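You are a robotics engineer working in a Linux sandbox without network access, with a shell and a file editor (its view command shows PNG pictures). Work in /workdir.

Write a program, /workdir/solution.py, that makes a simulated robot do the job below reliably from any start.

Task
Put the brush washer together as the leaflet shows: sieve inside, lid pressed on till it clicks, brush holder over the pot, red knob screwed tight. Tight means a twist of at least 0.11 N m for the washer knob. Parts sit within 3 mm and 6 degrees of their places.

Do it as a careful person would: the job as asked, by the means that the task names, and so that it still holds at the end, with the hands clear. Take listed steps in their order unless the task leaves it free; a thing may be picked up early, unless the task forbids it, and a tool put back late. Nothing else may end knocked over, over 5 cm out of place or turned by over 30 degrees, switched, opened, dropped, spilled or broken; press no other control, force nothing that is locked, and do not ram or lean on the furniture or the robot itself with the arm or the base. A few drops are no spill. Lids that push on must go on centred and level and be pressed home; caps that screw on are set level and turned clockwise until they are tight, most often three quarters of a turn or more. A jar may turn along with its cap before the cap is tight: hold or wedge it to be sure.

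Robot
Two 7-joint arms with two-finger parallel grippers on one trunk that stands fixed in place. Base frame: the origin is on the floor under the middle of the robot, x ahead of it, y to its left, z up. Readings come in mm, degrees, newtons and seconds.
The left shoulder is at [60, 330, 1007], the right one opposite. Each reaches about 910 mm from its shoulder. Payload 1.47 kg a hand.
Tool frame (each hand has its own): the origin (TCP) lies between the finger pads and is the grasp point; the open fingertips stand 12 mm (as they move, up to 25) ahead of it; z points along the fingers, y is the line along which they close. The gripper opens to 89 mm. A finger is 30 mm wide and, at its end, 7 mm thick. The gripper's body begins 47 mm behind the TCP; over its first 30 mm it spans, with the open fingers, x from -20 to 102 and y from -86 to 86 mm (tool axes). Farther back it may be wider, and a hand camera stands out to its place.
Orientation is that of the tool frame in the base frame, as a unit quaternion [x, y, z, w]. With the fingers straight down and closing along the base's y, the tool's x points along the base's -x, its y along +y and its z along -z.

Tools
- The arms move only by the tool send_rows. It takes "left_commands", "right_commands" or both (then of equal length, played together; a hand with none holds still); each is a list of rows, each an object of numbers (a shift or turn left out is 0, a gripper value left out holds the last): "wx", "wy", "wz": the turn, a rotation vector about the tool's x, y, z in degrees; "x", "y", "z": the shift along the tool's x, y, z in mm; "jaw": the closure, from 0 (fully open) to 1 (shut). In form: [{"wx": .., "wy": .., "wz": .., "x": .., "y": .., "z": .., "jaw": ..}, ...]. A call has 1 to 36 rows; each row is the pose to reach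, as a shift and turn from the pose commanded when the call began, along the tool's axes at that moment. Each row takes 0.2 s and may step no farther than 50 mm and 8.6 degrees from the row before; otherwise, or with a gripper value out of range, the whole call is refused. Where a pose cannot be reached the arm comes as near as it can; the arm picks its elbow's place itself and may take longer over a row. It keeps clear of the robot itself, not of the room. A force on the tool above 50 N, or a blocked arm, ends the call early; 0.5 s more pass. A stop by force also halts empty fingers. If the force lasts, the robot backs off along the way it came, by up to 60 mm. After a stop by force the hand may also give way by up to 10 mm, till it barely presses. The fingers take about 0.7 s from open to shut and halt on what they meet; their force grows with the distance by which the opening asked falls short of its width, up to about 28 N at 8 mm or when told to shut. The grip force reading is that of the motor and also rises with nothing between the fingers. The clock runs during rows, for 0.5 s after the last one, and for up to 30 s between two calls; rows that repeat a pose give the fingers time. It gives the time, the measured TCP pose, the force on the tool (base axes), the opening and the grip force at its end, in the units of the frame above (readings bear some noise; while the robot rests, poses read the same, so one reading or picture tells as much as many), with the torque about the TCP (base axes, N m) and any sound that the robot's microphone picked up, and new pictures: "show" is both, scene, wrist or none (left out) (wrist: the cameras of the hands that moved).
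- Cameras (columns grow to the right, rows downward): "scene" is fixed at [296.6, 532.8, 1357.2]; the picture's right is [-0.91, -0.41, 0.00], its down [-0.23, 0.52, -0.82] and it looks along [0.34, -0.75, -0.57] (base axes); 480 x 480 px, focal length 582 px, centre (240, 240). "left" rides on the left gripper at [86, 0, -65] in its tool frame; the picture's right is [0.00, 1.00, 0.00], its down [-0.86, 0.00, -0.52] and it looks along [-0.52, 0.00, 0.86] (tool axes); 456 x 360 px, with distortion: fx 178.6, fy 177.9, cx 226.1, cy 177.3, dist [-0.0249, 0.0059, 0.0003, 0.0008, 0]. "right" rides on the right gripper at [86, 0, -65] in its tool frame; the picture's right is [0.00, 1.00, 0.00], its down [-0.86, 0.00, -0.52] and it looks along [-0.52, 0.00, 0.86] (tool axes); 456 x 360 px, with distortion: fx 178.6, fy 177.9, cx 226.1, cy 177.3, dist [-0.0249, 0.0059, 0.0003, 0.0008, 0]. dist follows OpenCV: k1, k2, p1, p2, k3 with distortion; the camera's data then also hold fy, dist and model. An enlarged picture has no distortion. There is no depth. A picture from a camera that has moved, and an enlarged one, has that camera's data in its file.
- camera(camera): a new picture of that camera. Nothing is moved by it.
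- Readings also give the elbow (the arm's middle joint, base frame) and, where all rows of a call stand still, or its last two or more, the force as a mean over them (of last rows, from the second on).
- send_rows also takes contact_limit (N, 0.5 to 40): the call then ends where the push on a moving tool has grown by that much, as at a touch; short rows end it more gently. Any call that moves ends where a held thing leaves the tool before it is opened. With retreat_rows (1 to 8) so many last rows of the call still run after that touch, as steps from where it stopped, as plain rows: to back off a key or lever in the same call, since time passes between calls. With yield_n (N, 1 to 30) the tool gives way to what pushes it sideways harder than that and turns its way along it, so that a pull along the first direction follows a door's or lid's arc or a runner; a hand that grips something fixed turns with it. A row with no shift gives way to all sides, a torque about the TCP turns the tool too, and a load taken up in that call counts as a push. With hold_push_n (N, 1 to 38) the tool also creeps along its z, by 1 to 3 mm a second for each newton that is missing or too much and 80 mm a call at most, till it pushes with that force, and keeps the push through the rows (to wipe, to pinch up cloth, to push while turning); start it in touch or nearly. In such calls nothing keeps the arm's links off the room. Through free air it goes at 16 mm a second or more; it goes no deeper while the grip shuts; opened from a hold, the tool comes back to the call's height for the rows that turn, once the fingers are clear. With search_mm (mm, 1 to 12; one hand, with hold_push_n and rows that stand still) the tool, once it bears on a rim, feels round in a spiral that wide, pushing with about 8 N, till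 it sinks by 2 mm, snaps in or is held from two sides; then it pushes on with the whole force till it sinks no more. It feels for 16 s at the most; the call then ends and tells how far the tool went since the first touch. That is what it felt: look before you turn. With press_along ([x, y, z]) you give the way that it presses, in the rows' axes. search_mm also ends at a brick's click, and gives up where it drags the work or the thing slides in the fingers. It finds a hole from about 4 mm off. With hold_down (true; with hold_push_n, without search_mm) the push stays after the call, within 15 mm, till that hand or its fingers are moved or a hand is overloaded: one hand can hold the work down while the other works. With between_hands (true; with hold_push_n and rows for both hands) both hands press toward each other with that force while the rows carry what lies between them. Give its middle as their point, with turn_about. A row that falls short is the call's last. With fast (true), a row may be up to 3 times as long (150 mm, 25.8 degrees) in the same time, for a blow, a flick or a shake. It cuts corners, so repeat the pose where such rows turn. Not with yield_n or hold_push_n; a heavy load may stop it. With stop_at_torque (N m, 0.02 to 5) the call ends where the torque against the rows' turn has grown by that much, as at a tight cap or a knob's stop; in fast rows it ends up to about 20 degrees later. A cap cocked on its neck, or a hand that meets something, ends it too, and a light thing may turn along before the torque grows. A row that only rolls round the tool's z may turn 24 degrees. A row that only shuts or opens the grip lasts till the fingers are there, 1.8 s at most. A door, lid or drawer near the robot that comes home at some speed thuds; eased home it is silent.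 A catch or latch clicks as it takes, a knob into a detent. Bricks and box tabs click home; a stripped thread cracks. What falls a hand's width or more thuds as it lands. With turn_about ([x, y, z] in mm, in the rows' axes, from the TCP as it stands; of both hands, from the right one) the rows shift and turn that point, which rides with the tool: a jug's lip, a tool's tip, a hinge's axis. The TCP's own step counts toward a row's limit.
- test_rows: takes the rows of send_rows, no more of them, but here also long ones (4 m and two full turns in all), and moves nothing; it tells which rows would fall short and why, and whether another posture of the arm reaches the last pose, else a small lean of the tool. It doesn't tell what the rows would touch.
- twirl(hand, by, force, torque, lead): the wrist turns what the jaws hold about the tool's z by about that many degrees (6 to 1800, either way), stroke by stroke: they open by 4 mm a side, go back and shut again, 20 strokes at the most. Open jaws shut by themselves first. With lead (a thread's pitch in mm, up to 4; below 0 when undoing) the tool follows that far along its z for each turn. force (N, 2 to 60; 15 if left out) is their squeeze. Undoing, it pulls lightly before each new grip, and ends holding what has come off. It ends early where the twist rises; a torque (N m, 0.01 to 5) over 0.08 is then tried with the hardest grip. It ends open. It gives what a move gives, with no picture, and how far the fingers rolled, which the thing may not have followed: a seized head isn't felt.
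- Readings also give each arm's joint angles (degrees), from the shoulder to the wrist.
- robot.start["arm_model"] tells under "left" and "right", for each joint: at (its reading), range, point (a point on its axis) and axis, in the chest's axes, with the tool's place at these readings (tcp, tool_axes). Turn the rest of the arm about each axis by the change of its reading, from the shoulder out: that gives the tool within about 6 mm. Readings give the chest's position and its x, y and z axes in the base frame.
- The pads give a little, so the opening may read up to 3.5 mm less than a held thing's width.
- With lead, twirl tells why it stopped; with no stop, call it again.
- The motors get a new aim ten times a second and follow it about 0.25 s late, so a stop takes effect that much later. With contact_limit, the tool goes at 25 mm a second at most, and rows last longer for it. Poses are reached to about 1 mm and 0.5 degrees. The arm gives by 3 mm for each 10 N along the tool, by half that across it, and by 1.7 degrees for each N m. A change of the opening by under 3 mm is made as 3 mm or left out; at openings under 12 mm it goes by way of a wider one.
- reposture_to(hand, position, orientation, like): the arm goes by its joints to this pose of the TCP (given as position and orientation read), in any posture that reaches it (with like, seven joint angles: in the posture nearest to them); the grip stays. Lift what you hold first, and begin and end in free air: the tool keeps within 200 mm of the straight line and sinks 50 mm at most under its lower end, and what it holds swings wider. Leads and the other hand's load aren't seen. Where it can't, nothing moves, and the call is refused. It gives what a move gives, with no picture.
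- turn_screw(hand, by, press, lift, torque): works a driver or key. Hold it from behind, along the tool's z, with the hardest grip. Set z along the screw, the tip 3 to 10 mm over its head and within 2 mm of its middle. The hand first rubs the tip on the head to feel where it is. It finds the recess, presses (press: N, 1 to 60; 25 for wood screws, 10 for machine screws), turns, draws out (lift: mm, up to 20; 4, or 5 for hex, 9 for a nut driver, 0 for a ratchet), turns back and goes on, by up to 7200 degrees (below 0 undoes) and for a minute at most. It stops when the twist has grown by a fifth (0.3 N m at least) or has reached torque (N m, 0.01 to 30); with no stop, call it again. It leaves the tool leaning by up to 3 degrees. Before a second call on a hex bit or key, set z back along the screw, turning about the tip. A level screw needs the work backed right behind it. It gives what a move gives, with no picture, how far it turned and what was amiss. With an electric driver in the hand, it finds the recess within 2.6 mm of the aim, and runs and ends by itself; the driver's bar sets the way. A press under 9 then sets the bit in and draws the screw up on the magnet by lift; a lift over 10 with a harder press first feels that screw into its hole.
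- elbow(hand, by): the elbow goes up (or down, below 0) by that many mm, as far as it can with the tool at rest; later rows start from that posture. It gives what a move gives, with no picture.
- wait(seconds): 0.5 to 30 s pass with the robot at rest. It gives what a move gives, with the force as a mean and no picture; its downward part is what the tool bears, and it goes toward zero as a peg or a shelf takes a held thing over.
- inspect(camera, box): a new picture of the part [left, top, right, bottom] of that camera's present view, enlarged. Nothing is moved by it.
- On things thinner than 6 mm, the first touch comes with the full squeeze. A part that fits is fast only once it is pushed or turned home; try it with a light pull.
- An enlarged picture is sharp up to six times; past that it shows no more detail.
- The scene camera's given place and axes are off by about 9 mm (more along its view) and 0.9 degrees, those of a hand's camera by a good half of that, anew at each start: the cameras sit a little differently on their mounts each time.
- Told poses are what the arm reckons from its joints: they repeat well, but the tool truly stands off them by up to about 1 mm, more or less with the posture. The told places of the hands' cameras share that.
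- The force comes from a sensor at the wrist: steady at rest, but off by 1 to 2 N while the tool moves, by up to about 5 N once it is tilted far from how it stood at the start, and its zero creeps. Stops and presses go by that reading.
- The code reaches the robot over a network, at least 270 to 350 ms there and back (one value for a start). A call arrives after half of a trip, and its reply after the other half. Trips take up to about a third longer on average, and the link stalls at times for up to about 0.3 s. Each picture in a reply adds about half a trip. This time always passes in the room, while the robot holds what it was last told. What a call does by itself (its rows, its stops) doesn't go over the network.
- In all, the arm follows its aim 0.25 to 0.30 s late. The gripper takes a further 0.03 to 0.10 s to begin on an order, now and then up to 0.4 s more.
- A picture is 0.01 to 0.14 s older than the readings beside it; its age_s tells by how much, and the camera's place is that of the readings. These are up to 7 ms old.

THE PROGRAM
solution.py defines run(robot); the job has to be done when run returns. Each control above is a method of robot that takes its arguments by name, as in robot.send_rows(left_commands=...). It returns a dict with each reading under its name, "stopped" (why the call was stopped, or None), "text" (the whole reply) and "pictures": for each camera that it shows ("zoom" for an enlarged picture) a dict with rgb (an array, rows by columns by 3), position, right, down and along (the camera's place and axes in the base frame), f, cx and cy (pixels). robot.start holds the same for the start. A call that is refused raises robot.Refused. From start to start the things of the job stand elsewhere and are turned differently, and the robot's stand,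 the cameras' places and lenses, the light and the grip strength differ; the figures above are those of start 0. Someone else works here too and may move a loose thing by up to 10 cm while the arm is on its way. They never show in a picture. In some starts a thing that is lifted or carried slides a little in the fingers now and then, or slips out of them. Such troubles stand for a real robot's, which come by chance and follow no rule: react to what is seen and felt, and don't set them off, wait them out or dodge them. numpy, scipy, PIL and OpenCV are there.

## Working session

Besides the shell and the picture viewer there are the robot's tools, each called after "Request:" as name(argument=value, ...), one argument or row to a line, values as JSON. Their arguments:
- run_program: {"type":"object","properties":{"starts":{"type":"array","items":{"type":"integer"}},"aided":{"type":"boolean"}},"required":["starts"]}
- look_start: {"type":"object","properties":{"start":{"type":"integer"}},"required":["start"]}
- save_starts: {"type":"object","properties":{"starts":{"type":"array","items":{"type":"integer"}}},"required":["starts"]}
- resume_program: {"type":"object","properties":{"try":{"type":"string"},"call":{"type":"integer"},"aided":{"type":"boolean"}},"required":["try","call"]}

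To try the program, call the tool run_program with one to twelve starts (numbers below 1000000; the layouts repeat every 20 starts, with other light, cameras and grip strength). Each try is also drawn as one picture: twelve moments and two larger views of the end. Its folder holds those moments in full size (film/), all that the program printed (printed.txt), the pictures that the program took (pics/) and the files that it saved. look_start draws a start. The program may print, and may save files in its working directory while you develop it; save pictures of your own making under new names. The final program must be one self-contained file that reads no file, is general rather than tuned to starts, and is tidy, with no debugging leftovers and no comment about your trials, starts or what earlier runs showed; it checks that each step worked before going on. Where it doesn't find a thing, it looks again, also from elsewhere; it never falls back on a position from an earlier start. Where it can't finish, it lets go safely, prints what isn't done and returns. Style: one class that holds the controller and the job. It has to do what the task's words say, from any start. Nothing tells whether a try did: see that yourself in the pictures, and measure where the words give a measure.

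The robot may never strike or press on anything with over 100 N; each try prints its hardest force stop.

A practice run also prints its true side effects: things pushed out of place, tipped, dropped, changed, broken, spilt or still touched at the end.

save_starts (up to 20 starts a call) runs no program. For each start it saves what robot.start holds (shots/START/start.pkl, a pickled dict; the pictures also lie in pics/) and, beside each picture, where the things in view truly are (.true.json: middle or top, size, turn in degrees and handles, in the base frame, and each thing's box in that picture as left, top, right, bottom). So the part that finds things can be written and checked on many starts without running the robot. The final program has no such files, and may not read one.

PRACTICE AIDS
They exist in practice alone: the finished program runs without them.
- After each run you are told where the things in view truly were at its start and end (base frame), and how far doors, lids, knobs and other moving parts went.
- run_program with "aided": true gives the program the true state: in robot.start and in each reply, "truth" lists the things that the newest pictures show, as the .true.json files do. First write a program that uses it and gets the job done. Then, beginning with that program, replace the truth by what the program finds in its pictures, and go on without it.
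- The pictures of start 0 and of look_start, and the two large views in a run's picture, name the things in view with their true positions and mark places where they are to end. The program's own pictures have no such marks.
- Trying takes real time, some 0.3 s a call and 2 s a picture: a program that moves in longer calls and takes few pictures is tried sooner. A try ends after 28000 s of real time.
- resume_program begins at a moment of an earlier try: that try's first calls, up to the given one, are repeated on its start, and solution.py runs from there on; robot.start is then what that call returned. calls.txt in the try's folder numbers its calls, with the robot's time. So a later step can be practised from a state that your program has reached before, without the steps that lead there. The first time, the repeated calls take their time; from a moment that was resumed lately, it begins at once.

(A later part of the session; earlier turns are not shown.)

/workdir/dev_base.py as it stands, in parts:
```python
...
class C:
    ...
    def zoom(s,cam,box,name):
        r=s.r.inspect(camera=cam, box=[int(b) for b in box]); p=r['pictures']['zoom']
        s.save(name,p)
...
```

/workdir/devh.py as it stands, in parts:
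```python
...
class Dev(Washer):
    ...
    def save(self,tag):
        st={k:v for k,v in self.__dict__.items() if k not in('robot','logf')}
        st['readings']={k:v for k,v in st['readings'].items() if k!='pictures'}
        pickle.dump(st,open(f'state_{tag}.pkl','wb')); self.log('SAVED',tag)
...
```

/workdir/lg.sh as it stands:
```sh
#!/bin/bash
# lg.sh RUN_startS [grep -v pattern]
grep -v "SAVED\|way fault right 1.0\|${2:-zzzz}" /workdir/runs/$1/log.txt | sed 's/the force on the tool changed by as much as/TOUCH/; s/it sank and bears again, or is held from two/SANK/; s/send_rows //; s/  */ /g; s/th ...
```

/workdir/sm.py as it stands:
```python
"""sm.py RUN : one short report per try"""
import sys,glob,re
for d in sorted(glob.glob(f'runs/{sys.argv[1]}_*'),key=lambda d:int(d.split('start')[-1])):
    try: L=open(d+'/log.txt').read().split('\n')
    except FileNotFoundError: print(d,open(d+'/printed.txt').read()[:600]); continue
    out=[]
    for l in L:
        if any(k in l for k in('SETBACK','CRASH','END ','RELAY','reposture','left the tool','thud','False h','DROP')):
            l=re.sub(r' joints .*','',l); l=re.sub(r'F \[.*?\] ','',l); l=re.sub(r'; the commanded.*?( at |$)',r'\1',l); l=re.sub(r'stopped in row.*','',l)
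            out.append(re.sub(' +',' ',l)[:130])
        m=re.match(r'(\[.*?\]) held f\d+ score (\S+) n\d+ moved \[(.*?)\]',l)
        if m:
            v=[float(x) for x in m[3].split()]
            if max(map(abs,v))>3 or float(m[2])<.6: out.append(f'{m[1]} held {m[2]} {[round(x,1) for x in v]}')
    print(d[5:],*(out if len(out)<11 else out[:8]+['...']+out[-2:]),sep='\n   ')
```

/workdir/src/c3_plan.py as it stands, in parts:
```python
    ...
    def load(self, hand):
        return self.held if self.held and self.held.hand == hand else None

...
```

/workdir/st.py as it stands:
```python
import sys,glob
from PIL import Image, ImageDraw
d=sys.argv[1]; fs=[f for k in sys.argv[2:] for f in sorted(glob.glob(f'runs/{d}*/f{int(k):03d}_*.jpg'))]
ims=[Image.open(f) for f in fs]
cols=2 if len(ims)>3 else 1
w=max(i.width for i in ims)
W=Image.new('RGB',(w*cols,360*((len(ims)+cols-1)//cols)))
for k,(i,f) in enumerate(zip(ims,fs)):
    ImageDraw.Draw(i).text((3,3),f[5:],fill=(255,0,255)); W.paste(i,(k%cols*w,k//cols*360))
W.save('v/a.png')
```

Request:
run_program(
  starts=[3,8,15,4,9,11,12,13],
  aided=true,
)

```text
start 3: the program ran to its end; ended at 44 s after 25 calls; force stops 0; side effects: bw sieve is still touched; picture: runs/020_start3/film.png
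truly, at the start (base frame, mm): brush washer pot middle [487.0, -266.0, 789.0], turned -81.0 degrees; washer sieve middle [508.0, 49.0, 800.0], turned -87.0 degrees; washer post middle [506.0, 137.0, 839.0], turned -87.0 degrees; brush holder middle [404.0, 98.0, 762.0], turned 89.0 degrees; splash lid middle [440.0, -58.0, 770.0], turned -87.0 degrees; washer knob middle [535.0, -62.0, 763.0], turned -87.0 degrees; washer parts board middle [471.0, 36.0, 765.0], turned -87.0 degrees; brush washer leaflet middle [711.0, -247.0, 883.0], turned -90.0 degrees; wide 26 mm flat paintbrush middle [644.0, 130.0, 756.0], turned 87.0 degrees
truly, at the end (base frame, mm): brush washer pot middle [487.0, -266.0, 789.0], turned -81.0 degrees; washer sieve middle [530.0, -207.0, 1058.0], turned 39.0 degrees; washer post middle [506.0, 137.0, 839.0], turned -87.0 degrees; brush holder middle [404.0, 98.0, 762.0], turned 89.0 degrees; splash lid middle [440.0, -58.0, 770.0], turned -87.0 degrees; washer knob middle [535.0, -62.0, 763.0], turned -87.0 degrees; brush washer leaflet middle [711.0, -247.0, 883.0], turned -90.0 degrees; water mister trigger middle [870.0, -40.0, 930.0], turned to -0.0 degrees (shut 0.0, open 20.0); jar lid middle [660.0, 625.0, 809.0], turned -16.0 degrees; washer parts board middle [471.0, 36.0, 765.0], turned -87.0 degrees; ochre paint jar middle [660.0, 625.0, 781.0], turned -16.0 degrees; water mister middle [870.0, -70.0, 862.0], turned -90.0 degrees
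truly, parts that move: water mister trigger turns from 0 (shut) to 20 (open) degrees: -0 at the start, -0 to -0 on the way, -0 at the end
Traceback (most recent call last):
  File "solution.py", line 1425, in run
    try: w.do_job()
         ~~~~~~~~^^
  File "solution.py", line 1305, in do_job
    self.install(name)
    ~~~~~~~~~~~~^^^^^^
  File "solution.py", line 1409, in install
    self.save('before_'+name); super().install(name)
                               ~~~~~~~~~~~~~~~^^^^^^
  File "solution.py", line 1249, in install
    self.fit_load(inv(self.seat(name)) @ route.put.place)
    ~~~~~~~~~~~~~^^^^^^^^^^^^^^^^^^^^^^^^^^^^^^^^^^^^^^^^
  File "solution.py", line 1226, in fit_load
    place = self.line_up(spin)
  File "solution.py", line 1181, in line_up
    views = self.two_views(hand, station, apply(self.poses["pot"] if on_pot else self.seat("post"), part.mouth), 14)
  File "solution.py", line 1029, in two_views
    self.travel(hand, pose, gap)
    ~~~~~~~~~~~^^^^^^^^^^^^^^^^^
  File "solution.py", line 921, in travel
    self.straighten(hand)
    ~~~~~~~~~~~~~~~^^^^^^
  File "solution.py", line 910, in straighten
    self.call("reposture_to", hand=hand, position=self.readings[hand + "_position"],
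    ~~~~~~~~~^^^^^^^^^^^^^^^^^^^^^^^^^^^^^^^^^^^^^^^^^^^^^^^^^^^^^^^^^^^^^^^^^^^^^^^
  File "solution.py", line 1367, in call
    r=super().call(control,**a)
  File "solution.py", line 606, in call
    reply = getattr(self.robot, control)(**arguments)
  File "solution.py", line 1339, in f
    me.ncall+=1; r=getattr(robot,n)(**k)
                   ~~~~~~~~~~~~~~~~^^^^^
Refused: it found no way there; nothing moved

start 8: the program ran to its end; ended at 254 s after 110 calls; force stops 0; side effects: none; picture: runs/020_start8/film.png
truly, at the start (base frame, mm): brush washer pot middle [520.0, -184.0, 789.0], turned -179.0 degrees; washer sieve middle [571.0, 148.0, 800.0], turned -96.0 degrees; washer post middle [582.0, 235.0, 839.0], turned -96.0 degrees; brush holder middle [432.0, 193.0, 761.0], turned -85.0 degrees; splash lid middle [476.0, 4.0, 770.0], turned 87.0 degrees; washer knob middle [584.0, 74.0, 763.0], turned 107.0 degrees; washer parts board middle [532.0, 140.0, 765.0], turned -96.0 degrees; wide 26 mm flat paintbrush middle [694.0, 230.0, 756.0], turned 87.0 degrees; 6 mm round paintbrush middle [743.0, 255.0, 754.0], turned 89.0 degrees; brush washer leaflet middle [771.0, -142.0, 883.0], turned -89.0 degrees
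truly, at the end (base frame, mm): brush washer pot middle [520.0, -184.0, 789.0], turned -179.0 degrees; washer sieve middle [569.0, 47.0, 808.0], turned -104.0 degrees; washer post middle [582.0, 235.0, 839.0], turned -96.0 degrees; brush holder middle [432.0, 193.0, 761.0], turned -85.0 degrees; splash lid middle [476.0, 4.0, 770.0], turned 87.0 degrees; washer knob middle [587.0, 80.0, 765.0], turned 102.0 degrees
truly, parts that move: water mister trigger turns from 0 (shut) to 20 (open) degrees: -0 at the start, -0 to -0 on the way, -0 at the end
Looking again: the right arm was stopped: stopped in row 5 (right hand): the held thing left the tool; the commanded pose is now the measured one.
Looking again: the sieve, the board or the pot is not to be seen.
Looking again: the sieve is not where it was.
Looking again: the sieve, the board or the pot is not to be seen.
Looking again: the sieve, the board or the pot is not to be seen.
Looking again: the sieve is not where it was.
Looking again: the sieve, the board or the pot is not to be seen.
Looking again: the sieve, the board or the pot is not to be seen.
Looking again: the sieve, the board or the pot is not to be seen.
Looking again: the sieve is not where it was.
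Looking again: the sieve, the board or the pot is not to be seen.
Looking again: the sieve, the board or the pot is not to be seen.

start 15: the program ran to its end; ended at 3798 s after 557 calls; force stops 0; side effects: none; picture: runs/020_start15/film.png
truly, at the start (base frame, mm): brush washer pot middle [625.0, -274.0, 789.0], turned -60.0 degrees; washer sieve middle [678.0, 42.0, 800.0], turned -90.0 degrees; washer post middle [680.0, 130.0, 839.0], turned -90.0 degrees; brush holder middle [567.0, 138.0, 762.0], turned -170.0 degrees; splash lid middle [552.0, 10.0, 770.0], turned 29.0 degrees; washer knob middle [714.0, 157.0, 763.0], turned -12.0 degrees; washer parts board middle [640.0, 30.0, 765.0], turned -90.0 degrees; wide 26 mm flat paintbrush middle [794.0, 130.0, 756.0], turned 87.0 degrees
truly, at the end (base frame, mm): brush washer pot middle [626.0, -274.0, 789.0], turned -59.0 degrees; washer sieve middle [618.0, -260.0, 803.0], turned -149.0 degrees; washer post middle [653.0, -320.0, 841.0], turned -149.0 degrees; brush holder middle [622.0, -279.0, 897.0], turned -59.0 degrees; splash lid middle [618.0, -260.0, 832.0], turned 1.0 degrees; washer knob middle [652.0, -319.0, 918.0], turned 55.0 degrees
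Looking again: the knob does not sit right.
Looking again: no way to take the knob.
Looking again: the knob, the board or the pot is not to be seen.
Looking again: the knob did not come tight.
Looking again: the knob did not come tight.
Looking again: the knob did not come tight.
Looking again: the knob did not come tight.
Looking again: the knob did not come tight.
Looking again: the knob did not come tight.
Looking again: the knob did not come tight.
Looking again: the knob did not come tight.
Looking again: the knob did not come tight.

start 4: the program ran to its end; ended at 531 s after 180 calls; force stops 0; side effects: none; picture: runs/020_start4/film.png
truly, at the start (base frame, mm): brush washer pot middle [577.0, -250.0, 789.0], turned -146.0 degrees; washer sieve middle [641.0, 38.0, 800.0], turned -90.0 degrees; washer post middle [643.0, 126.0, 839.0], turned -90.0 degrees; brush holder middle [520.0, 125.0, 762.0], turned -39.0 degrees; splash lid middle [568.0, -66.0, 770.0], turned -90.0 degrees; washer knob middle [663.0, -74.0, 763.0], turned -90.0 degrees; jar lid middle [760.0, 625.0, 809.0], turned -16.0 degrees
truly, at the end (base frame, mm): brush washer pot middle [577.0, -250.0, 789.0], turned -147.0 degrees; washer sieve middle [591.0, -241.0, 803.0], turned -53.0 degrees; washer post middle [533.0, -279.0, 841.0], turned -147.0 degrees; brush holder middle [572.0, -247.0, 903.0], turned -148.0 degrees; splash lid middle [590.0, -241.0, 832.0], turned -88.0 degrees; washer knob middle [534.0, -279.0, 917.0], turned -135.0 degrees
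Looking again: the sieve is not where it was.

start 9: the program ran to its end; ended at 459 s after 172 calls; force stops 0; side effects: none; picture: runs/020_start9/film.png
truly, at the start (base frame, mm): brush washer pot middle [469.0, -169.0, 789.0], turned 94.0 degrees; washer sieve middle [528.0, 138.0, 800.0], turned -88.0 degrees; washer post middle [526.0, 226.0, 839.0], turned -88.0 degrees; brush holder middle [380.0, 198.0, 761.0], turned -76.0 degrees; splash lid middle [459.0, 31.0, 770.0], turned -88.0 degrees; washer knob middle [487.0, 259.0, 763.0], turned 33.0 degrees; washer parts board middle [490.0, 124.0, 765.0], turned -88.0 degrees; brush washer leaflet middle [712.0, -144.0, 883.0], turned -90.0 degrees; wide 26 mm flat paintbrush middle [644.0, 230.0, 756.0], turned 87.0 degrees; 6 mm round paintbrush middle [693.0, 255.0, 754.0], turned 89.0 degrees; plastic cup middle [784.0, 189.0, 786.0], turned -120.0 degrees; water mister trigger middle [870.0, 60.0, 930.0], turned to -0.0 degrees (shut 0.0, open 20.0); eraser middle [770.0, 320.0, 756.0], turned -20.0 degrees
truly, at the end (base frame, mm): brush washer pot middle [469.0, -169.0, 789.0], turned 94.0 degrees; washer sieve middle [471.0, -184.0, 803.0], turned -143.0 degrees; washer post middle [466.0, -116.0, 841.0], turned -176.0 degrees; brush holder middle [475.0, -166.0, 903.0], turned 93.0 degrees; splash lid middle [470.0, -185.0, 832.0], turned -115.0 degrees; washer knob middle [466.0, -117.0, 917.0], turned 176.0 degrees
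truly, parts that move: water mister trigger turns from 0 (shut) to 20 (open) degrees: -0 at the start, -0 to -0 on the way, -0 at the end

start 11: the program ran to its end; ended at 461 s after 170 calls; force stops 0; side effects: none; picture: runs/020_start11/film.png
truly, at the start (base frame, mm): brush washer pot middle [529.0, -176.0, 789.0], turned -179.0 degrees; washer sieve middle [578.0, 142.0, 800.0], turned -90.0 degrees; washer post middle [580.0, 230.0, 839.0], turned -90.0 degrees; brush holder middle [476.0, 190.0, 762.0], turned -90.0 degrees; splash lid middle [475.0, 28.0, 770.0], turned 107.0 degrees; washer knob middle [579.0, 8.0, 763.0], turned 25.0 degrees; washer parts board middle [540.0, 130.0, 765.0], turned -90.0 degrees; brush washer leaflet middle [773.0, -166.0, 883.0], turned -92.0 degrees; wide 26 mm flat paintbrush middle [694.0, 230.0, 756.0], turned 87.0 degrees
truly, at the end (base frame, mm): brush washer pot middle [529.0, -175.0, 789.0], turned -179.0 degrees; washer sieve middle [545.0, -175.0, 803.0], turned -104.0 degrees; washer post middle [476.0, -176.0, 841.0], turned -178.0 degrees; brush holder middle [526.0, -168.0, 904.0], turned -178.0 degrees; splash lid middle [545.0, -175.0, 832.0], turned 77.0 degrees; washer knob middle [477.0, -176.0, 917.0], turned -3.0 degrees
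truly, parts that move: water mister trigger turns from 0 (shut) to 20 (open) degrees: -0 at the start, -0 to -0 on the way, -0 at the end

start 12: the program ran to its end; ended at 468 s after 165 calls; force stops 0; side effects: none; picture: runs/020_start12/film.png
truly, at the start (base frame, mm): brush washer pot middle [521.0, -210.0, 789.0], turned 32.0 degrees; washer sieve middle [578.0, 92.0, 800.0], turned -90.0 degrees; washer post middle [580.0, 180.0, 839.0], turned -90.0 degrees; brush holder middle [468.0, 202.0, 762.0], turned 116.0 degrees; splash lid middle [465.0, -31.0, 770.0], turned 70.0 degrees; washer knob middle [595.0, -37.0, 763.0], turned 135.0 degrees; washer parts board middle [540.0, 80.0, 765.0], turned -90.0 degrees; wide 26 mm flat paintbrush middle [694.0, 180.0, 756.0], turned 87.0 degrees; 6 mm round paintbrush middle [743.0, 205.0, 754.0], turned 89.0 degrees; brush washer leaflet middle [772.0, -158.0, 883.0], turned -90.0 degrees; plastic cup middle [834.0, 139.0, 786.0], turned -120.0 degrees
truly, at the end (base frame, mm): brush washer pot middle [522.0, -212.0, 789.0], turned 30.0 degrees; washer sieve middle [507.0, -220.0, 803.0], turned 150.0 degrees; washer post middle [568.0, -184.0, 841.0], turned -149.0 degrees; brush holder middle [527.0, -215.0, 904.0], turned 30.0 degrees; splash lid middle [508.0, -220.0, 832.0], turned 26.0 degrees; washer knob middle [567.0, -184.0, 917.0], turned 14.0 degrees

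start 13: the program ran to its end; ended at 276 s after 182 calls; force stops 1, the hardest at 50 N; side effects: none; picture: runs/020_start13/film.png
truly, at the start (base frame, mm): brush washer pot middle [558.0, -219.0, 789.0], turned 70.0 degrees; washer sieve middle [633.0, 89.0, 800.0], turned -89.0 degrees; washer post middle [633.0, 177.0, 839.0], turned -89.0 degrees; brush holder middle [530.0, 136.0, 762.0], turned -89.0 degrees; splash lid middle [561.0, -16.0, 770.0], turned -89.0 degrees; washer knob middle [647.0, 19.0, 763.0], turned 105.0 degrees; brush washer leaflet middle [823.0, -184.0, 883.0], turned -91.0 degrees
truly, at the end (base frame, mm): brush washer pot middle [558.0, -219.0, 789.0], turned 70.0 degrees; washer sieve middle [554.0, -234.0, 803.0], turned -109.0 degrees; washer post middle [633.0, 177.0, 839.0], turned -89.0 degrees; brush holder middle [530.0, 136.0, 762.0], turned -89.0 degrees; splash lid middle [579.0, 19.0, 770.0], turned -86.0 degrees; washer knob middle [647.0, 19.0, 763.0], turned 105.0 degrees
Looking again: the lid has shifted in the fingers.
Looking again: the lid has shifted in the fingers.
Looking again: the lid has shifted in the fingers.
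Looking again: the lid has shifted in the fingers.
Looking again: the lid has shifted in the fingers.
Looking again: the lid has shifted in the fingers.
Looking again: the lid has shifted in the fingers.
Looking again: the lid has shifted in the fingers.
Looking again: the lid has shifted in the fingers.
Looking again: the lid has shifted in the fingers.
Looking again: the lid has shifted in the fingers.
Looking again: the lid has shifted in the fingers.
```

```bash
cd /workdir && python3 sm.py 020; W=170 ./lg.sh 020_start13 | sed -n '14,34p'; python3 st.py 020_start13 9 10 11 12
```

```text
020_start3
   [25 t43] CRASH Traceback (most recent call last):
    self.call("reposture_to", hand=hand, position=self.readings[hand + "_position"],
   [25 t43] END [] False
020_start4
   [19 t47] SETBACK the sieve is not where it was
   [180 t531] END ['sieve', 'lid', 'post', 'holder', 'knob'] True
020_start8
   [22 t40] call send_rows right the held thing left the tool at 575.5,-8.9,927.6 y156.9 l170.1 gap 0.0 h 84.0
   [22 t40] SETBACK the right arm was stopped: 
   [30 t51] SETBACK the sieve, the board or the pot is not to be seen
   [41 t82] SETBACK the sieve is not where it was
   [48 t92] SETBACK the sieve, the board or the pot is not to be seen
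   [54 t109] SETBACK the sieve, the board or the pot is not to be seen
   [65 t139] SETBACK the sieve is not where it was
   [72 t149] SETBACK the sieve, the board or the pot is not to be seen
   ...
   [108 t239] SETBACK the sieve, the board or the pot is not to be seen
   [110 t254] END [] False
020_start9
   [27 t44] call reposture_to right at 512.0,-231.6,976.4 y109.6 l179.7 gap 13.6 h 132.4
   [172 t459] END ['sieve', 'lid', 'post', 'holder', 'knob'] True
020_start11
   [24 t41] call reposture_to right at 590.1,-131.9,981.4 y151.2 l169.5 gap 13.7 h 137.8
   [170 t461] END ['sieve', 'lid', 'post', 'holder', 'knob'] True
020_start12
   [165 t468] END ['sieve', 'lid', 'post', 'holder', 'knob'] True
020_start13
   [2 t3] call reposture_to right at 495.7,-338.2,1028.0 y179.7 l179.7 gap 88.9
   [58 t119] SETBACK the lid has shifted in the fingers
   [69 t132] SETBACK the lid has shifted in the fingers
   [80 t147] SETBACK the lid has shifted in the fingers
   [91 t160] SETBACK the lid has shifted in the fingers
   [102 t173] SETBACK the lid has shifted in the fingers
   [113 t186] SETBACK the lid has shifted in the fingers
   [124 t200] SETBACK the lid has shifted in the fingers
   ...
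   [179 t267] SETBACK the lid has shifted in the fingers
   [182 t276] END ['sieve'] False
020_start15
   [24 t43] call reposture_to right at 626.6,-197.9,1054.9 y-29.7 l170.1 gap 13.7 h 211.7
   [118 t222] plan knob left cost 71 take 715.8,159.8,790.6 y-179.1 l152.7 put 574.5,-71.2,792.7 y165.0 l150.0 RELAY 6.3s
   [138 t274] held 0.72 [-8.2, -0.3, 5.5, -0.1, -6.4, 0.0]
   [143 t287] call send_rows right {'heard': 'thud'} at 650.2,-320.0,960.9 y-14.9 l143.5 gap 49.7
   [148 t291] SETBACK the knob does not sit right
   [161 t329] SETBACK no way to take the knob
   [169 t375] SETBACK the knob, the board or the pot is not to be seen
   [191 t427] held 0.51 [2.0, 0.0, 1.8, 0.0, -7.4, -0.0]
   ...
   [555 t3788] SETBACK the knob did not come tight
   [557 t3798] END ['sieve', 'lid', 'post', 'holder', 'knob'] False
[44 t99] plan lid right cost 1 take 561.1,-18.1,791.2 y60.9 l179.8 put 553.5,-235.1,853.5 y55.1 l180.0 0.7s
[48 t104] measure lid f7 score 0.92 n479 562.4,-17.1,756.9 y3.8 l0.2 moved [1.4 1.2 1.8 0.3 0.1 2.9] ERR [ 1.46 -1.14 1.38] yaw 0.0 tilt 0
[48 t104] pin lid f8 score 0.91 n479 562.5,-17.2,756.3 y3.8 l0.1 moved [ 0. -0.1 0.3 0.1 0.1 -0. ] ERR [ 1.48 -1.26 0.83] yaw -0.0 tilt 0
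[48 t104] plan lid right cost 1 take 562.5,-17.3,792.4 y63.8 l179.9 put 553.5,-235.1,853.5 y55.1 l180.0 0.6s
[52 t113] call right the force on the tool passed its limit at 50 F [0.5, -0.7, 0.7] at 562.4,-17.8,792.8 y63.3 l179.9 gap 51.2
[58 t119] SETBACK the lid has shifted in the fingers joints [9.1, -2.8, -1.1, 126.5, -0.5, 56.2, -46.1] [6.6, -34.5, -23.9, 129.7, -13.4, 82.6, -131.9]
[59 t124] call wait right F [0.2, 0.2, -0.2] at 498.5,-269.9,929.5 y54.3 l179.7 gap 52.0 h 75.5
[64 t125] survey board 590.7,72.7,750.0 y-89.2 l0.0 | pot 557.5,-220.2,750.0 y69.5 l0.0 | post 631.1,173.9,756.0 y-90.5 l0.2 | holder 533.6,134.0,760.0 y-87.9 l3.6 | knob
[69 t132] SETBACK the lid has shifted in the fingers joints [8.9, -3.2, -0.9, 126.9, -0.4, 56.3, -45.7] [6.6, -34.6, -23.8, 129.7, -13.4, 82.6, -131.9]
[70 t137] call wait right F [0.4, -0.1, 0.2] at 495.8,-269.6,929.8 y53.9 l179.7 gap 52.0 h 75.8
[75 t139] survey board 590.7,72.7,750.0 y-89.2 l0.0 | pot 557.9,-219.7,750.0 y69.6 l0.0 | post 631.1,173.9,756.0 y-90.5 l0.2 | holder 533.6,134.0,760.0 y-87.9 l3.6 | knob
[80 t147] SETBACK the lid has shifted in the fingers joints [8.6, -2.9, -0.7, 126.6, 0.1, 56.3, -46.2] [6.6, -34.6, -23.8, 129.7, -13.5, 82.6, -131.9]
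[81 t151] call wait right F [0.0, -0.2, 0.0] at 497.9,-268.8,929.8 y54.0 l179.9 gap 52.0 h 75.8
[86 t152] survey board 590.7,72.7,750.0 y-89.2 l0.0 | pot 557.7,-219.9,750.0 y69.6 l0.0 | post 631.1,173.9,756.0 y-90.5 l0.2 | holder 533.6,134.0,760.0 y-87.9 l3.6 | knob
[91 t160] SETBACK the lid has shifted in the fingers joints [8.2, -3.1, -0.4, 127.1, 0.0, 56.0, -46.2] [6.6, -34.5, -23.9, 129.7, -13.4, 82.6, -131.9]
[92 t164] call wait right F [0.1, -0.3, -0.2] at 496.3,-270.1,929.3 y54.0 l180.0 gap 52.0 h 75.3
[97 t166] survey board 590.7,72.7,750.0 y-89.2 l0.0 | pot 557.4,-220.0,750.0 y69.5 l0.0 | post 631.1,173.9,756.0 y-90.5 l0.2 | holder 533.6,134.0,760.0 y-87.9 l3.6 | knob
[102 t173] SETBACK the lid has shifted in the fingers joints [8.3, -3.2, -0.1, 126.9, -0.4, 56.1, -45.7] [6.6, -34.6, -23.8, 129.7, -13.5, 82.6, -131.9]
[103 t177] call wait right F [0.2, -0.2, 0.0] at 496.3,-268.7,930.2 y54.0 l179.7 gap 52.0 h 76.2
[108 t178] survey board 590.7,72.7,750.0 y-89.2 l0.0 | pot 557.9,-220.2,750.0 y69.5 l0.0 | post 631.1,173.9,756.0 y-90.5 l0.2 | holder 533.6,134.0,760.0 y-87.9 l3.6 | kno
[113 t186] SETBACK the lid has shifted in the fingers joints [8.0, -2.8, -0.1, 126.7, 0.1, 56.3, -46.2] [6.6, -34.6, -23.8, 129.7, -13.5, 82.6, -131.9]Traceback (most recent call last):
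  File "/workdir/st.py", line 6, in <module>
    w=max(i.width for i in ims)
ValueError: max() iterable argument is empty
```

View /workdir/runs/020_start13/film.png

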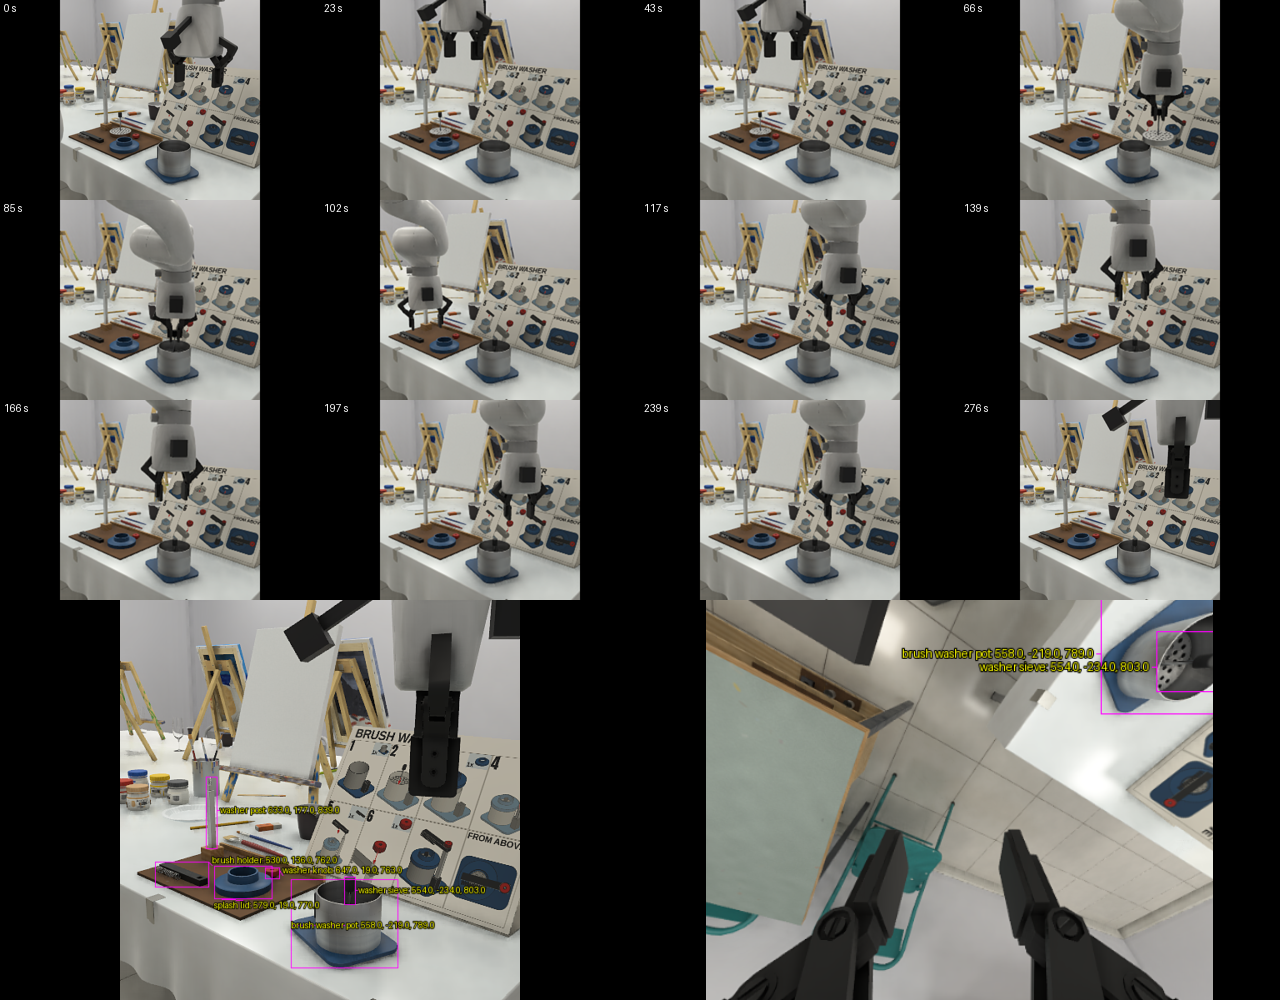

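```bash
cd /workdir && python3 - <<'E'
from PIL import Image
import glob,json,numpy as np
def best(run,P,n,after):
    out=[]
    for f in sorted(glob.glob(f'runs/{run}/pics/*zoom.json'))[after:]:
        j=json.load(open(f)); d=np.array(P)-j['position']; z=d@j['along']
        u=np.array([d@j['right'],d@j['down']])/z*j['f']+(j['cx'],j['cy'])
        if z>0 and 40<u[0]<416 and 40<u[1]<320: out.append((j['f']/z,f,u,tuple(np.round(j['position'],-1))))
    out.sort(key=lambda o:-o[0]); res=[];seen=set()
    for s,f,u,p in out:
        if p in seen: continue
        seen.add(p); r=90*s
        res.append(Image.open(f[:-4]+'png').convert('RGB').crop((u[0]-r,u[1]-r,u[0]+r,u[1]+r)).resize((340,340),Image.LANCZOS).rotate(180))
    return res[:n]
ims=best('020_start8',(569,47,808),4,14)+best('019_start6',(646,-124,790),4,12)
W=Image.new('RGB',(1360,680))
for k,i in enumerate(ims): W.paste(i,(k%4*340,k//4*340))
W.save('v/a.png')
E
W=190 ./lg.sh 020_start15 "survey" | awk '/plan knob/{p=1} p' | sed -n '1,48p'
```

```text
[118 t222] plan knob left cost 71 take 715.8,159.8,790.6 y-179.1 l152.7 put 574.5,-71.2,792.7 y165.0 l150.0 RELAY 6.3s
[123 t235] measure knob f25 score 0.75 n174 709.9,155.9,756.8 y-4.4 l2.5 moved [-5.4 -2.8 2.9 1.4 -0.4 -4.4] ERR [-2.82 -1.1 0.83] yaw -0.0 tilt 0
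[123 t235] pin knob f26 score 0.70 n174 711.9,156.1,755.9 y-4.3 l0.2 moved [ 2.1 0.2 -0.1 -0. 0.2 0.1] ERR [-1.03 -0.93 -0.13] yaw 0.0 tilt 0
[123 t235] plan knob right cost 57 take 710.0,155.7,789.0 y-169.6 l152.4 put 651.8,-321.0,942.2 y-74.9 l150.0 2.0s
[128 t249] measure knob f27 score 0.74 n172 712.2,156.3,756.2 y-4.3 l2.5 moved [ 2.3 0.4 -0.7 -0.7 -0.1 0.1] ERR [-0.48 -0.57 0.18] yaw -0.0 tilt 0
[128 t249] pin knob f28 score 0.66 n171 713.6,156.8,755.8 y-4.3 l0.2 moved [ 1.4 0.5 -0.2 -0. 0.2 -0. ] ERR [ 0.64 -0.2 -0.25] yaw 0.0 tilt 0
[128 t249] plan knob right cost 83 take 712.6,156.2,792.4 y25.5 l152.4 put 650.3,-319.5,946.2 y-14.9 l150.0 1.9s
[138 t274] held f29 score 0.72 n240 moved [-8.23 -0.34 5.53 -0.12 -6.41 0.03] ERR [-4.99 0.93 -8.63] yaw -0.0 tilt 2
[138 t274] pin post f30 score 0.88 n76 652.7,-319.3,759.6 y121.6 l0.4 moved [ 2.4 -2. -0. 0.2 -0.4 0.8] ERR [0.13 0.44 1.61] yaw 1.6 tilt 1
[142 t285] call right TOUCH F [0.3, -0.2, 0.3] at 650.3,-320.0,960.9 y-14.9 l143.5 gap 25.6 h 5.8
[142 t285] INSERT knob True h 4.2 [ 0.82 -0.27 4.24 0.02 -0.15 0.04]
[143 t287] call right {'heard': 'thud'} F [0.5, -0.2, -0.2] at 650.2,-320.0,960.9 y-14.9 l143.5 gap 49.7
[148 t291] pin pot f31 score 0.90 n242 626.4,-274.8,750.1 y-60.0 l0.1 moved [ 2. -1.8 0.1 -0.1 -0. -0.1] ERR [ 1.36 -0.75 0.07] yaw -0.0 tilt 0
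[148 t291] pin knob f32 score 0.25 n153 653.3,-319.4,913.7 y165.0 l1.4 moved [-0.1 2.3 -2.3 -1.4 -0. 0. ] ERR [-38.69 39.75 163.75] yaw -0.0 tilt 180
[148 t291] ASSEMBLY knob [inf inf inf] inf
[148 t291] SETBACK the knob does not sit right joints [8.7, 0.7, -6.3, 120.8, -23.6, 25.0, 35.6] [5.6, -34.6, -23.0, 129.9, -13.1, 82.4, -131.9]
[155 t304] plan knob right cost 56 take 681.4,-356.6,786.0 y-75.2 l158.1 put 650.0,-319.4,943.0 y-59.7 l160.0 2.4s
[161 t329] measure knob f33 score 0.75 n120 680.8,-337.3,742.0 y8.7 l44.3 moved [ -0.1 18.5 -11. -40.3 -22.6 1.4] ERR [-13.66 25.96 -9.95] yaw 0.0 tilt 180
[161 t329] pin knob f34 score 0.21 n188 679.9,-337.3,749.9 y8.7 l0.0 moved [-0.9 0. -0.1 -0. 0. -0. ] ERR [-12.12 21.73 -0.14] yaw 0.0 tilt 180
[161 t329] SETBACK no way to take the knob joints [11.1, 49.3, -33.6, 70.5, 43.8, 82.6, 47.4] [5.9, -34.5, -23.6, 130.0, -12.8, 82.3, -132.1]
[169 t375] SETBACK the knob, the board or the pot is not to be seen joints [39.7, -2.2, -19.3, 100.9, -0.8, 81.2, -154.3] [30.9, 1.1, -6.5, 97.2, -0.1, 81.9, -150.5]
[175 t387] plan knob right cost 37 take 684.8,-359.4,779.4 y90.4 l165.2 put 649.8,-321.0,939.7 y-29.7 l170.0 2.1s
[180 t403] measure knob f35 score 0.66 n105 692.1,-357.0,752.3 y0.3 l2.7 moved [ 7.1 0.1 2.6 -3.8 -2.2 -0.1] ERR [-0.22 1.93 2.33] yaw -0.0 tilt 180
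[180 t403] pin knob f36 score 0.68 n105 691.7,-357.6,750.1 y0.3 l0.0 moved [-0.4 -0.7 0.1 -0. -0. 0. ] ERR [-0.31 1.36 0.1 ] yaw 0.0 tilt 180
[180 t403] plan knob right cost 51 take 691.7,-357.6,783.1 y-104.7 l160.0 put 649.7,-320.8,943.0 y-74.7 l160.0 2.4s
[191 t427] held f37 score 0.51 n282 moved [ 2.05 0.01 1.78 0.04 -7.36 -0.01] ERR [-0.31 -1.34 -1.82] yaw -0.0 tilt 180
[191 t427] pin post f38 score 0.96 n113 653.3,-321.2,759.6 y121.3 l0.3 moved [ 2.4 -0.8 0. -0.3 0.1 -0.5] ERR [-0.16 -0.95 1.62] yaw 0.3 tilt 1
[196 t439] call right TOUCH F [0.0, -0.9, 1.4] at 651.6,-314.4,943.9 y-75.0 l167.8 gap 25.6 h -1.3
[196 t439] INSERT knob True h -2.9 [ 1.04 -0.02 -2.92 -0.08 -0.38 -0.21]
[202 t445] pin pot f39 score 0.91 n449 625.9,-275.6,750.1 y-59.4 l0.1 moved [ 3.5 -1.5 0.1 -0.1 -0. 0.4] ERR [-0.12 -1.59 0.13] yaw -0.4 tilt 0
[202 t445] pin knob f40 score 0.68 n174 654.1,-322.9,909.6 y105.5 l5.7 moved [ 0.6 -0.7 -6.4 -4.8 -3.1 -0.1] ERR [ 0.7 -4.33 -1.44] yaw 0.0 tilt 173
[202 t445] ASSEMBLY knob [ 0.61 -0.72 -0.41] 5.7
[206 t450] pin knob f41 score 0.61 n174 654.6,-320.8,908.6 y105.5 l4.7 moved [ 0.5 2.1 -1. 1. 0.3 0. ] ERR [ 1.24 -2.36 -2.38] yaw -0.0 tilt 173
[210 t508] call twirl right ['fingers rolled: 720.0', 'strokes: 6'] F [0.6, -0.4, 1.0] at 652.6,-319.9,944.5 y-45.6 l179.6 gap 38.4
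[212 t571] call twirl right ['fingers rolled: 720.0', 'strokes: 6'] F [0.2, -0.4, 0.7] at 654.0,-321.2,943.7 y-45.8 l179.6 gap 38.4
[214 t622] call twirl right ['fingers rolled: 720.0', 'strokes: 6'] F [0.4, -0.2, 0.8] at 653.9,-321.1,943.8 y-45.9 l179.5 gap 39.3
[216 t680] call twirl right ['fingers rolled: 720.0', 'strokes: 6'] F [0.5, 0.1, 0.6] at 652.4,-319.7,944.2 y-46.0 l179.3 gap 38.7
[218 t737] call twirl right ['fingers rolled: 720.0', 'strokes: 6'] F [0.4, 0.0, 0.8] at 652.9,-321.3,943.9 y-46.7 l179.5 gap 39.3
[220 t745] call twirl right ['fingers rolled: 60.0', 'strokes: 1'] F [0.5, -0.2, 0.7] at 654.2,-320.2,940.7 y-106.9 l179.8 gap 38.4
[222 t753] call twirl right ['fingers rolled: 60.0', 'strokes: 1'] F [0.5, 0.0, 0.9] at 654.8,-320.7,939.8 y-166.9 l179.7 gap 38.4
[224 t767] call twirl right ['fingers rolled: 60.0', 'strokes: 1'] F [0.4, -0.6, 0.7] at 654.4,-320.1,941.1 y-165.6 l179.8 gap 38.4
[226 t781] call twirl right ['fingers rolled: 60.0', 'strokes: 1'] F [0.5, 0.0, 0.8] at 654.6,-320.7,939.8 y-164.7 l179.7 gap 38.4
[228 t795] call twirl right ['fingers rolled: 60.0', 'strokes: 1'] F [0.5, -0.4, 0.9] at 655.3,-320.5,941.5 y-163.9 l179.6 gap 38.4
[230 t810] call twirl right ['fingers rolled: 60.0', 'strokes: 1'] F [0.7, 0.0, 1.2] at 654.3,-320.8,939.7 y-162.9 l179.6 gap 38.4
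[233 t813] SETBACK the knob did not come tight joints [19.7, 25.4, -25.0, 79.3, 10.7, 77.2, 157.4] [5.8, -34.1, -23.4, 129.7, -13.0, 82.4, -132.4]
[247 t850] pin knob f42 score 0.67 n172 654.4,-320.8,909.0 y105.8 l4.6 moved [ 2.1 -0.4 -0.6 1. 0.5 0. ] ERR [ 1.13 -1.33 -2.01] yaw 0.0 tilt 173
[251 t913] call twirl right ['fingers rolled: 720.0', 'strokes: 6'] F [0.4, -0.4, 0.9] at 653.5,-320.4,944.7 y-43.9 l179.9 gap 38.0
[253 t970] call twirl right ['fingers rolled: 720.0', 'strokes: 6'] F [0.1, -0.2, 0.7] at 653.3,-321.8,942.8 y-44.0 l179.5 gap 39.3
```

View /workdir/v/a.png

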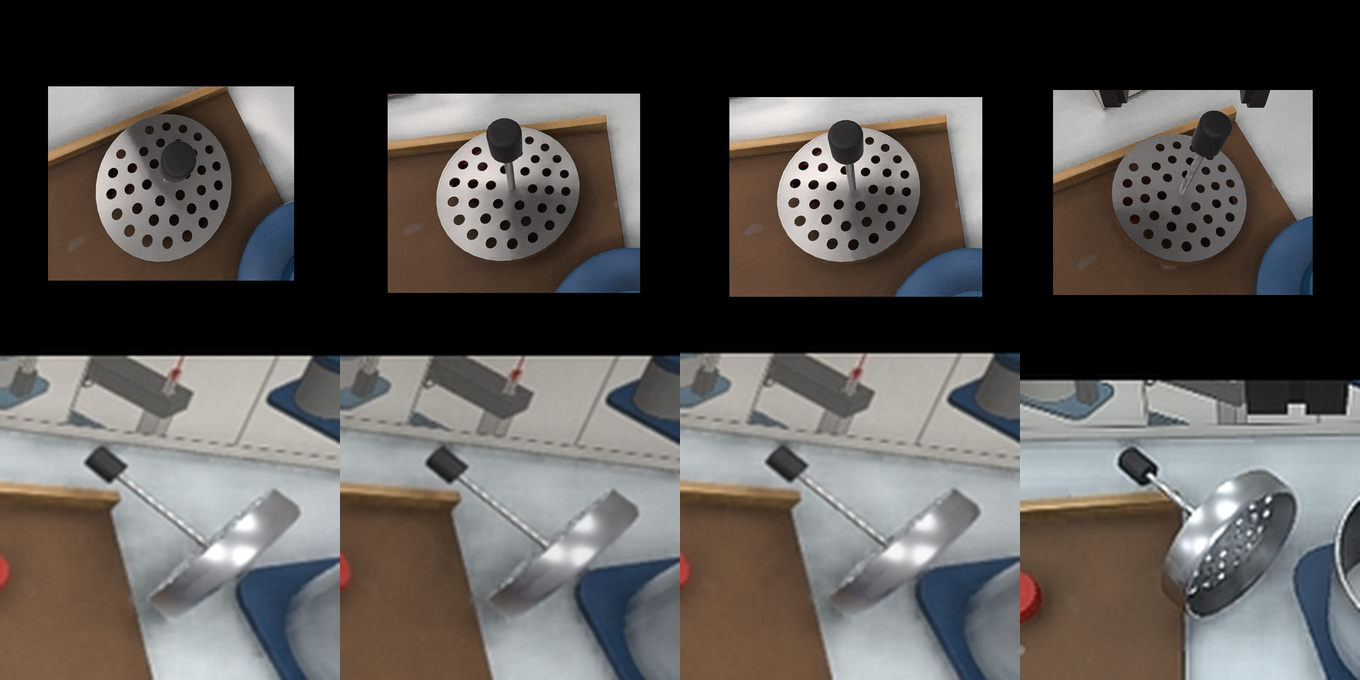

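```bash
cd /workdir && python3 - <<'E'
from PIL import Image
import glob
W=Image.new('RGB',(1368,1080))
W.paste(Image.open(glob.glob('runs/020_start15/f029*')[0]),(0,0))
W.paste(Image.open(glob.glob('runs/020_start15/f028*')[0]),(0,360))
W.paste(Image.open(glob.glob('runs/020_start15/f036*')[0]),(0,720))
im=Image.open(glob.glob('runs/020_start15/f040*')[0]); W.paste(im.crop((456,0,912,360)),(912,720))
im=Image.open(glob.glob('runs/020_start15/f037*')[0]); W.paste(im.crop((0,0,456,360)),(912,360))
W.save('v/a.png')
E
```

```text
(no output)
```

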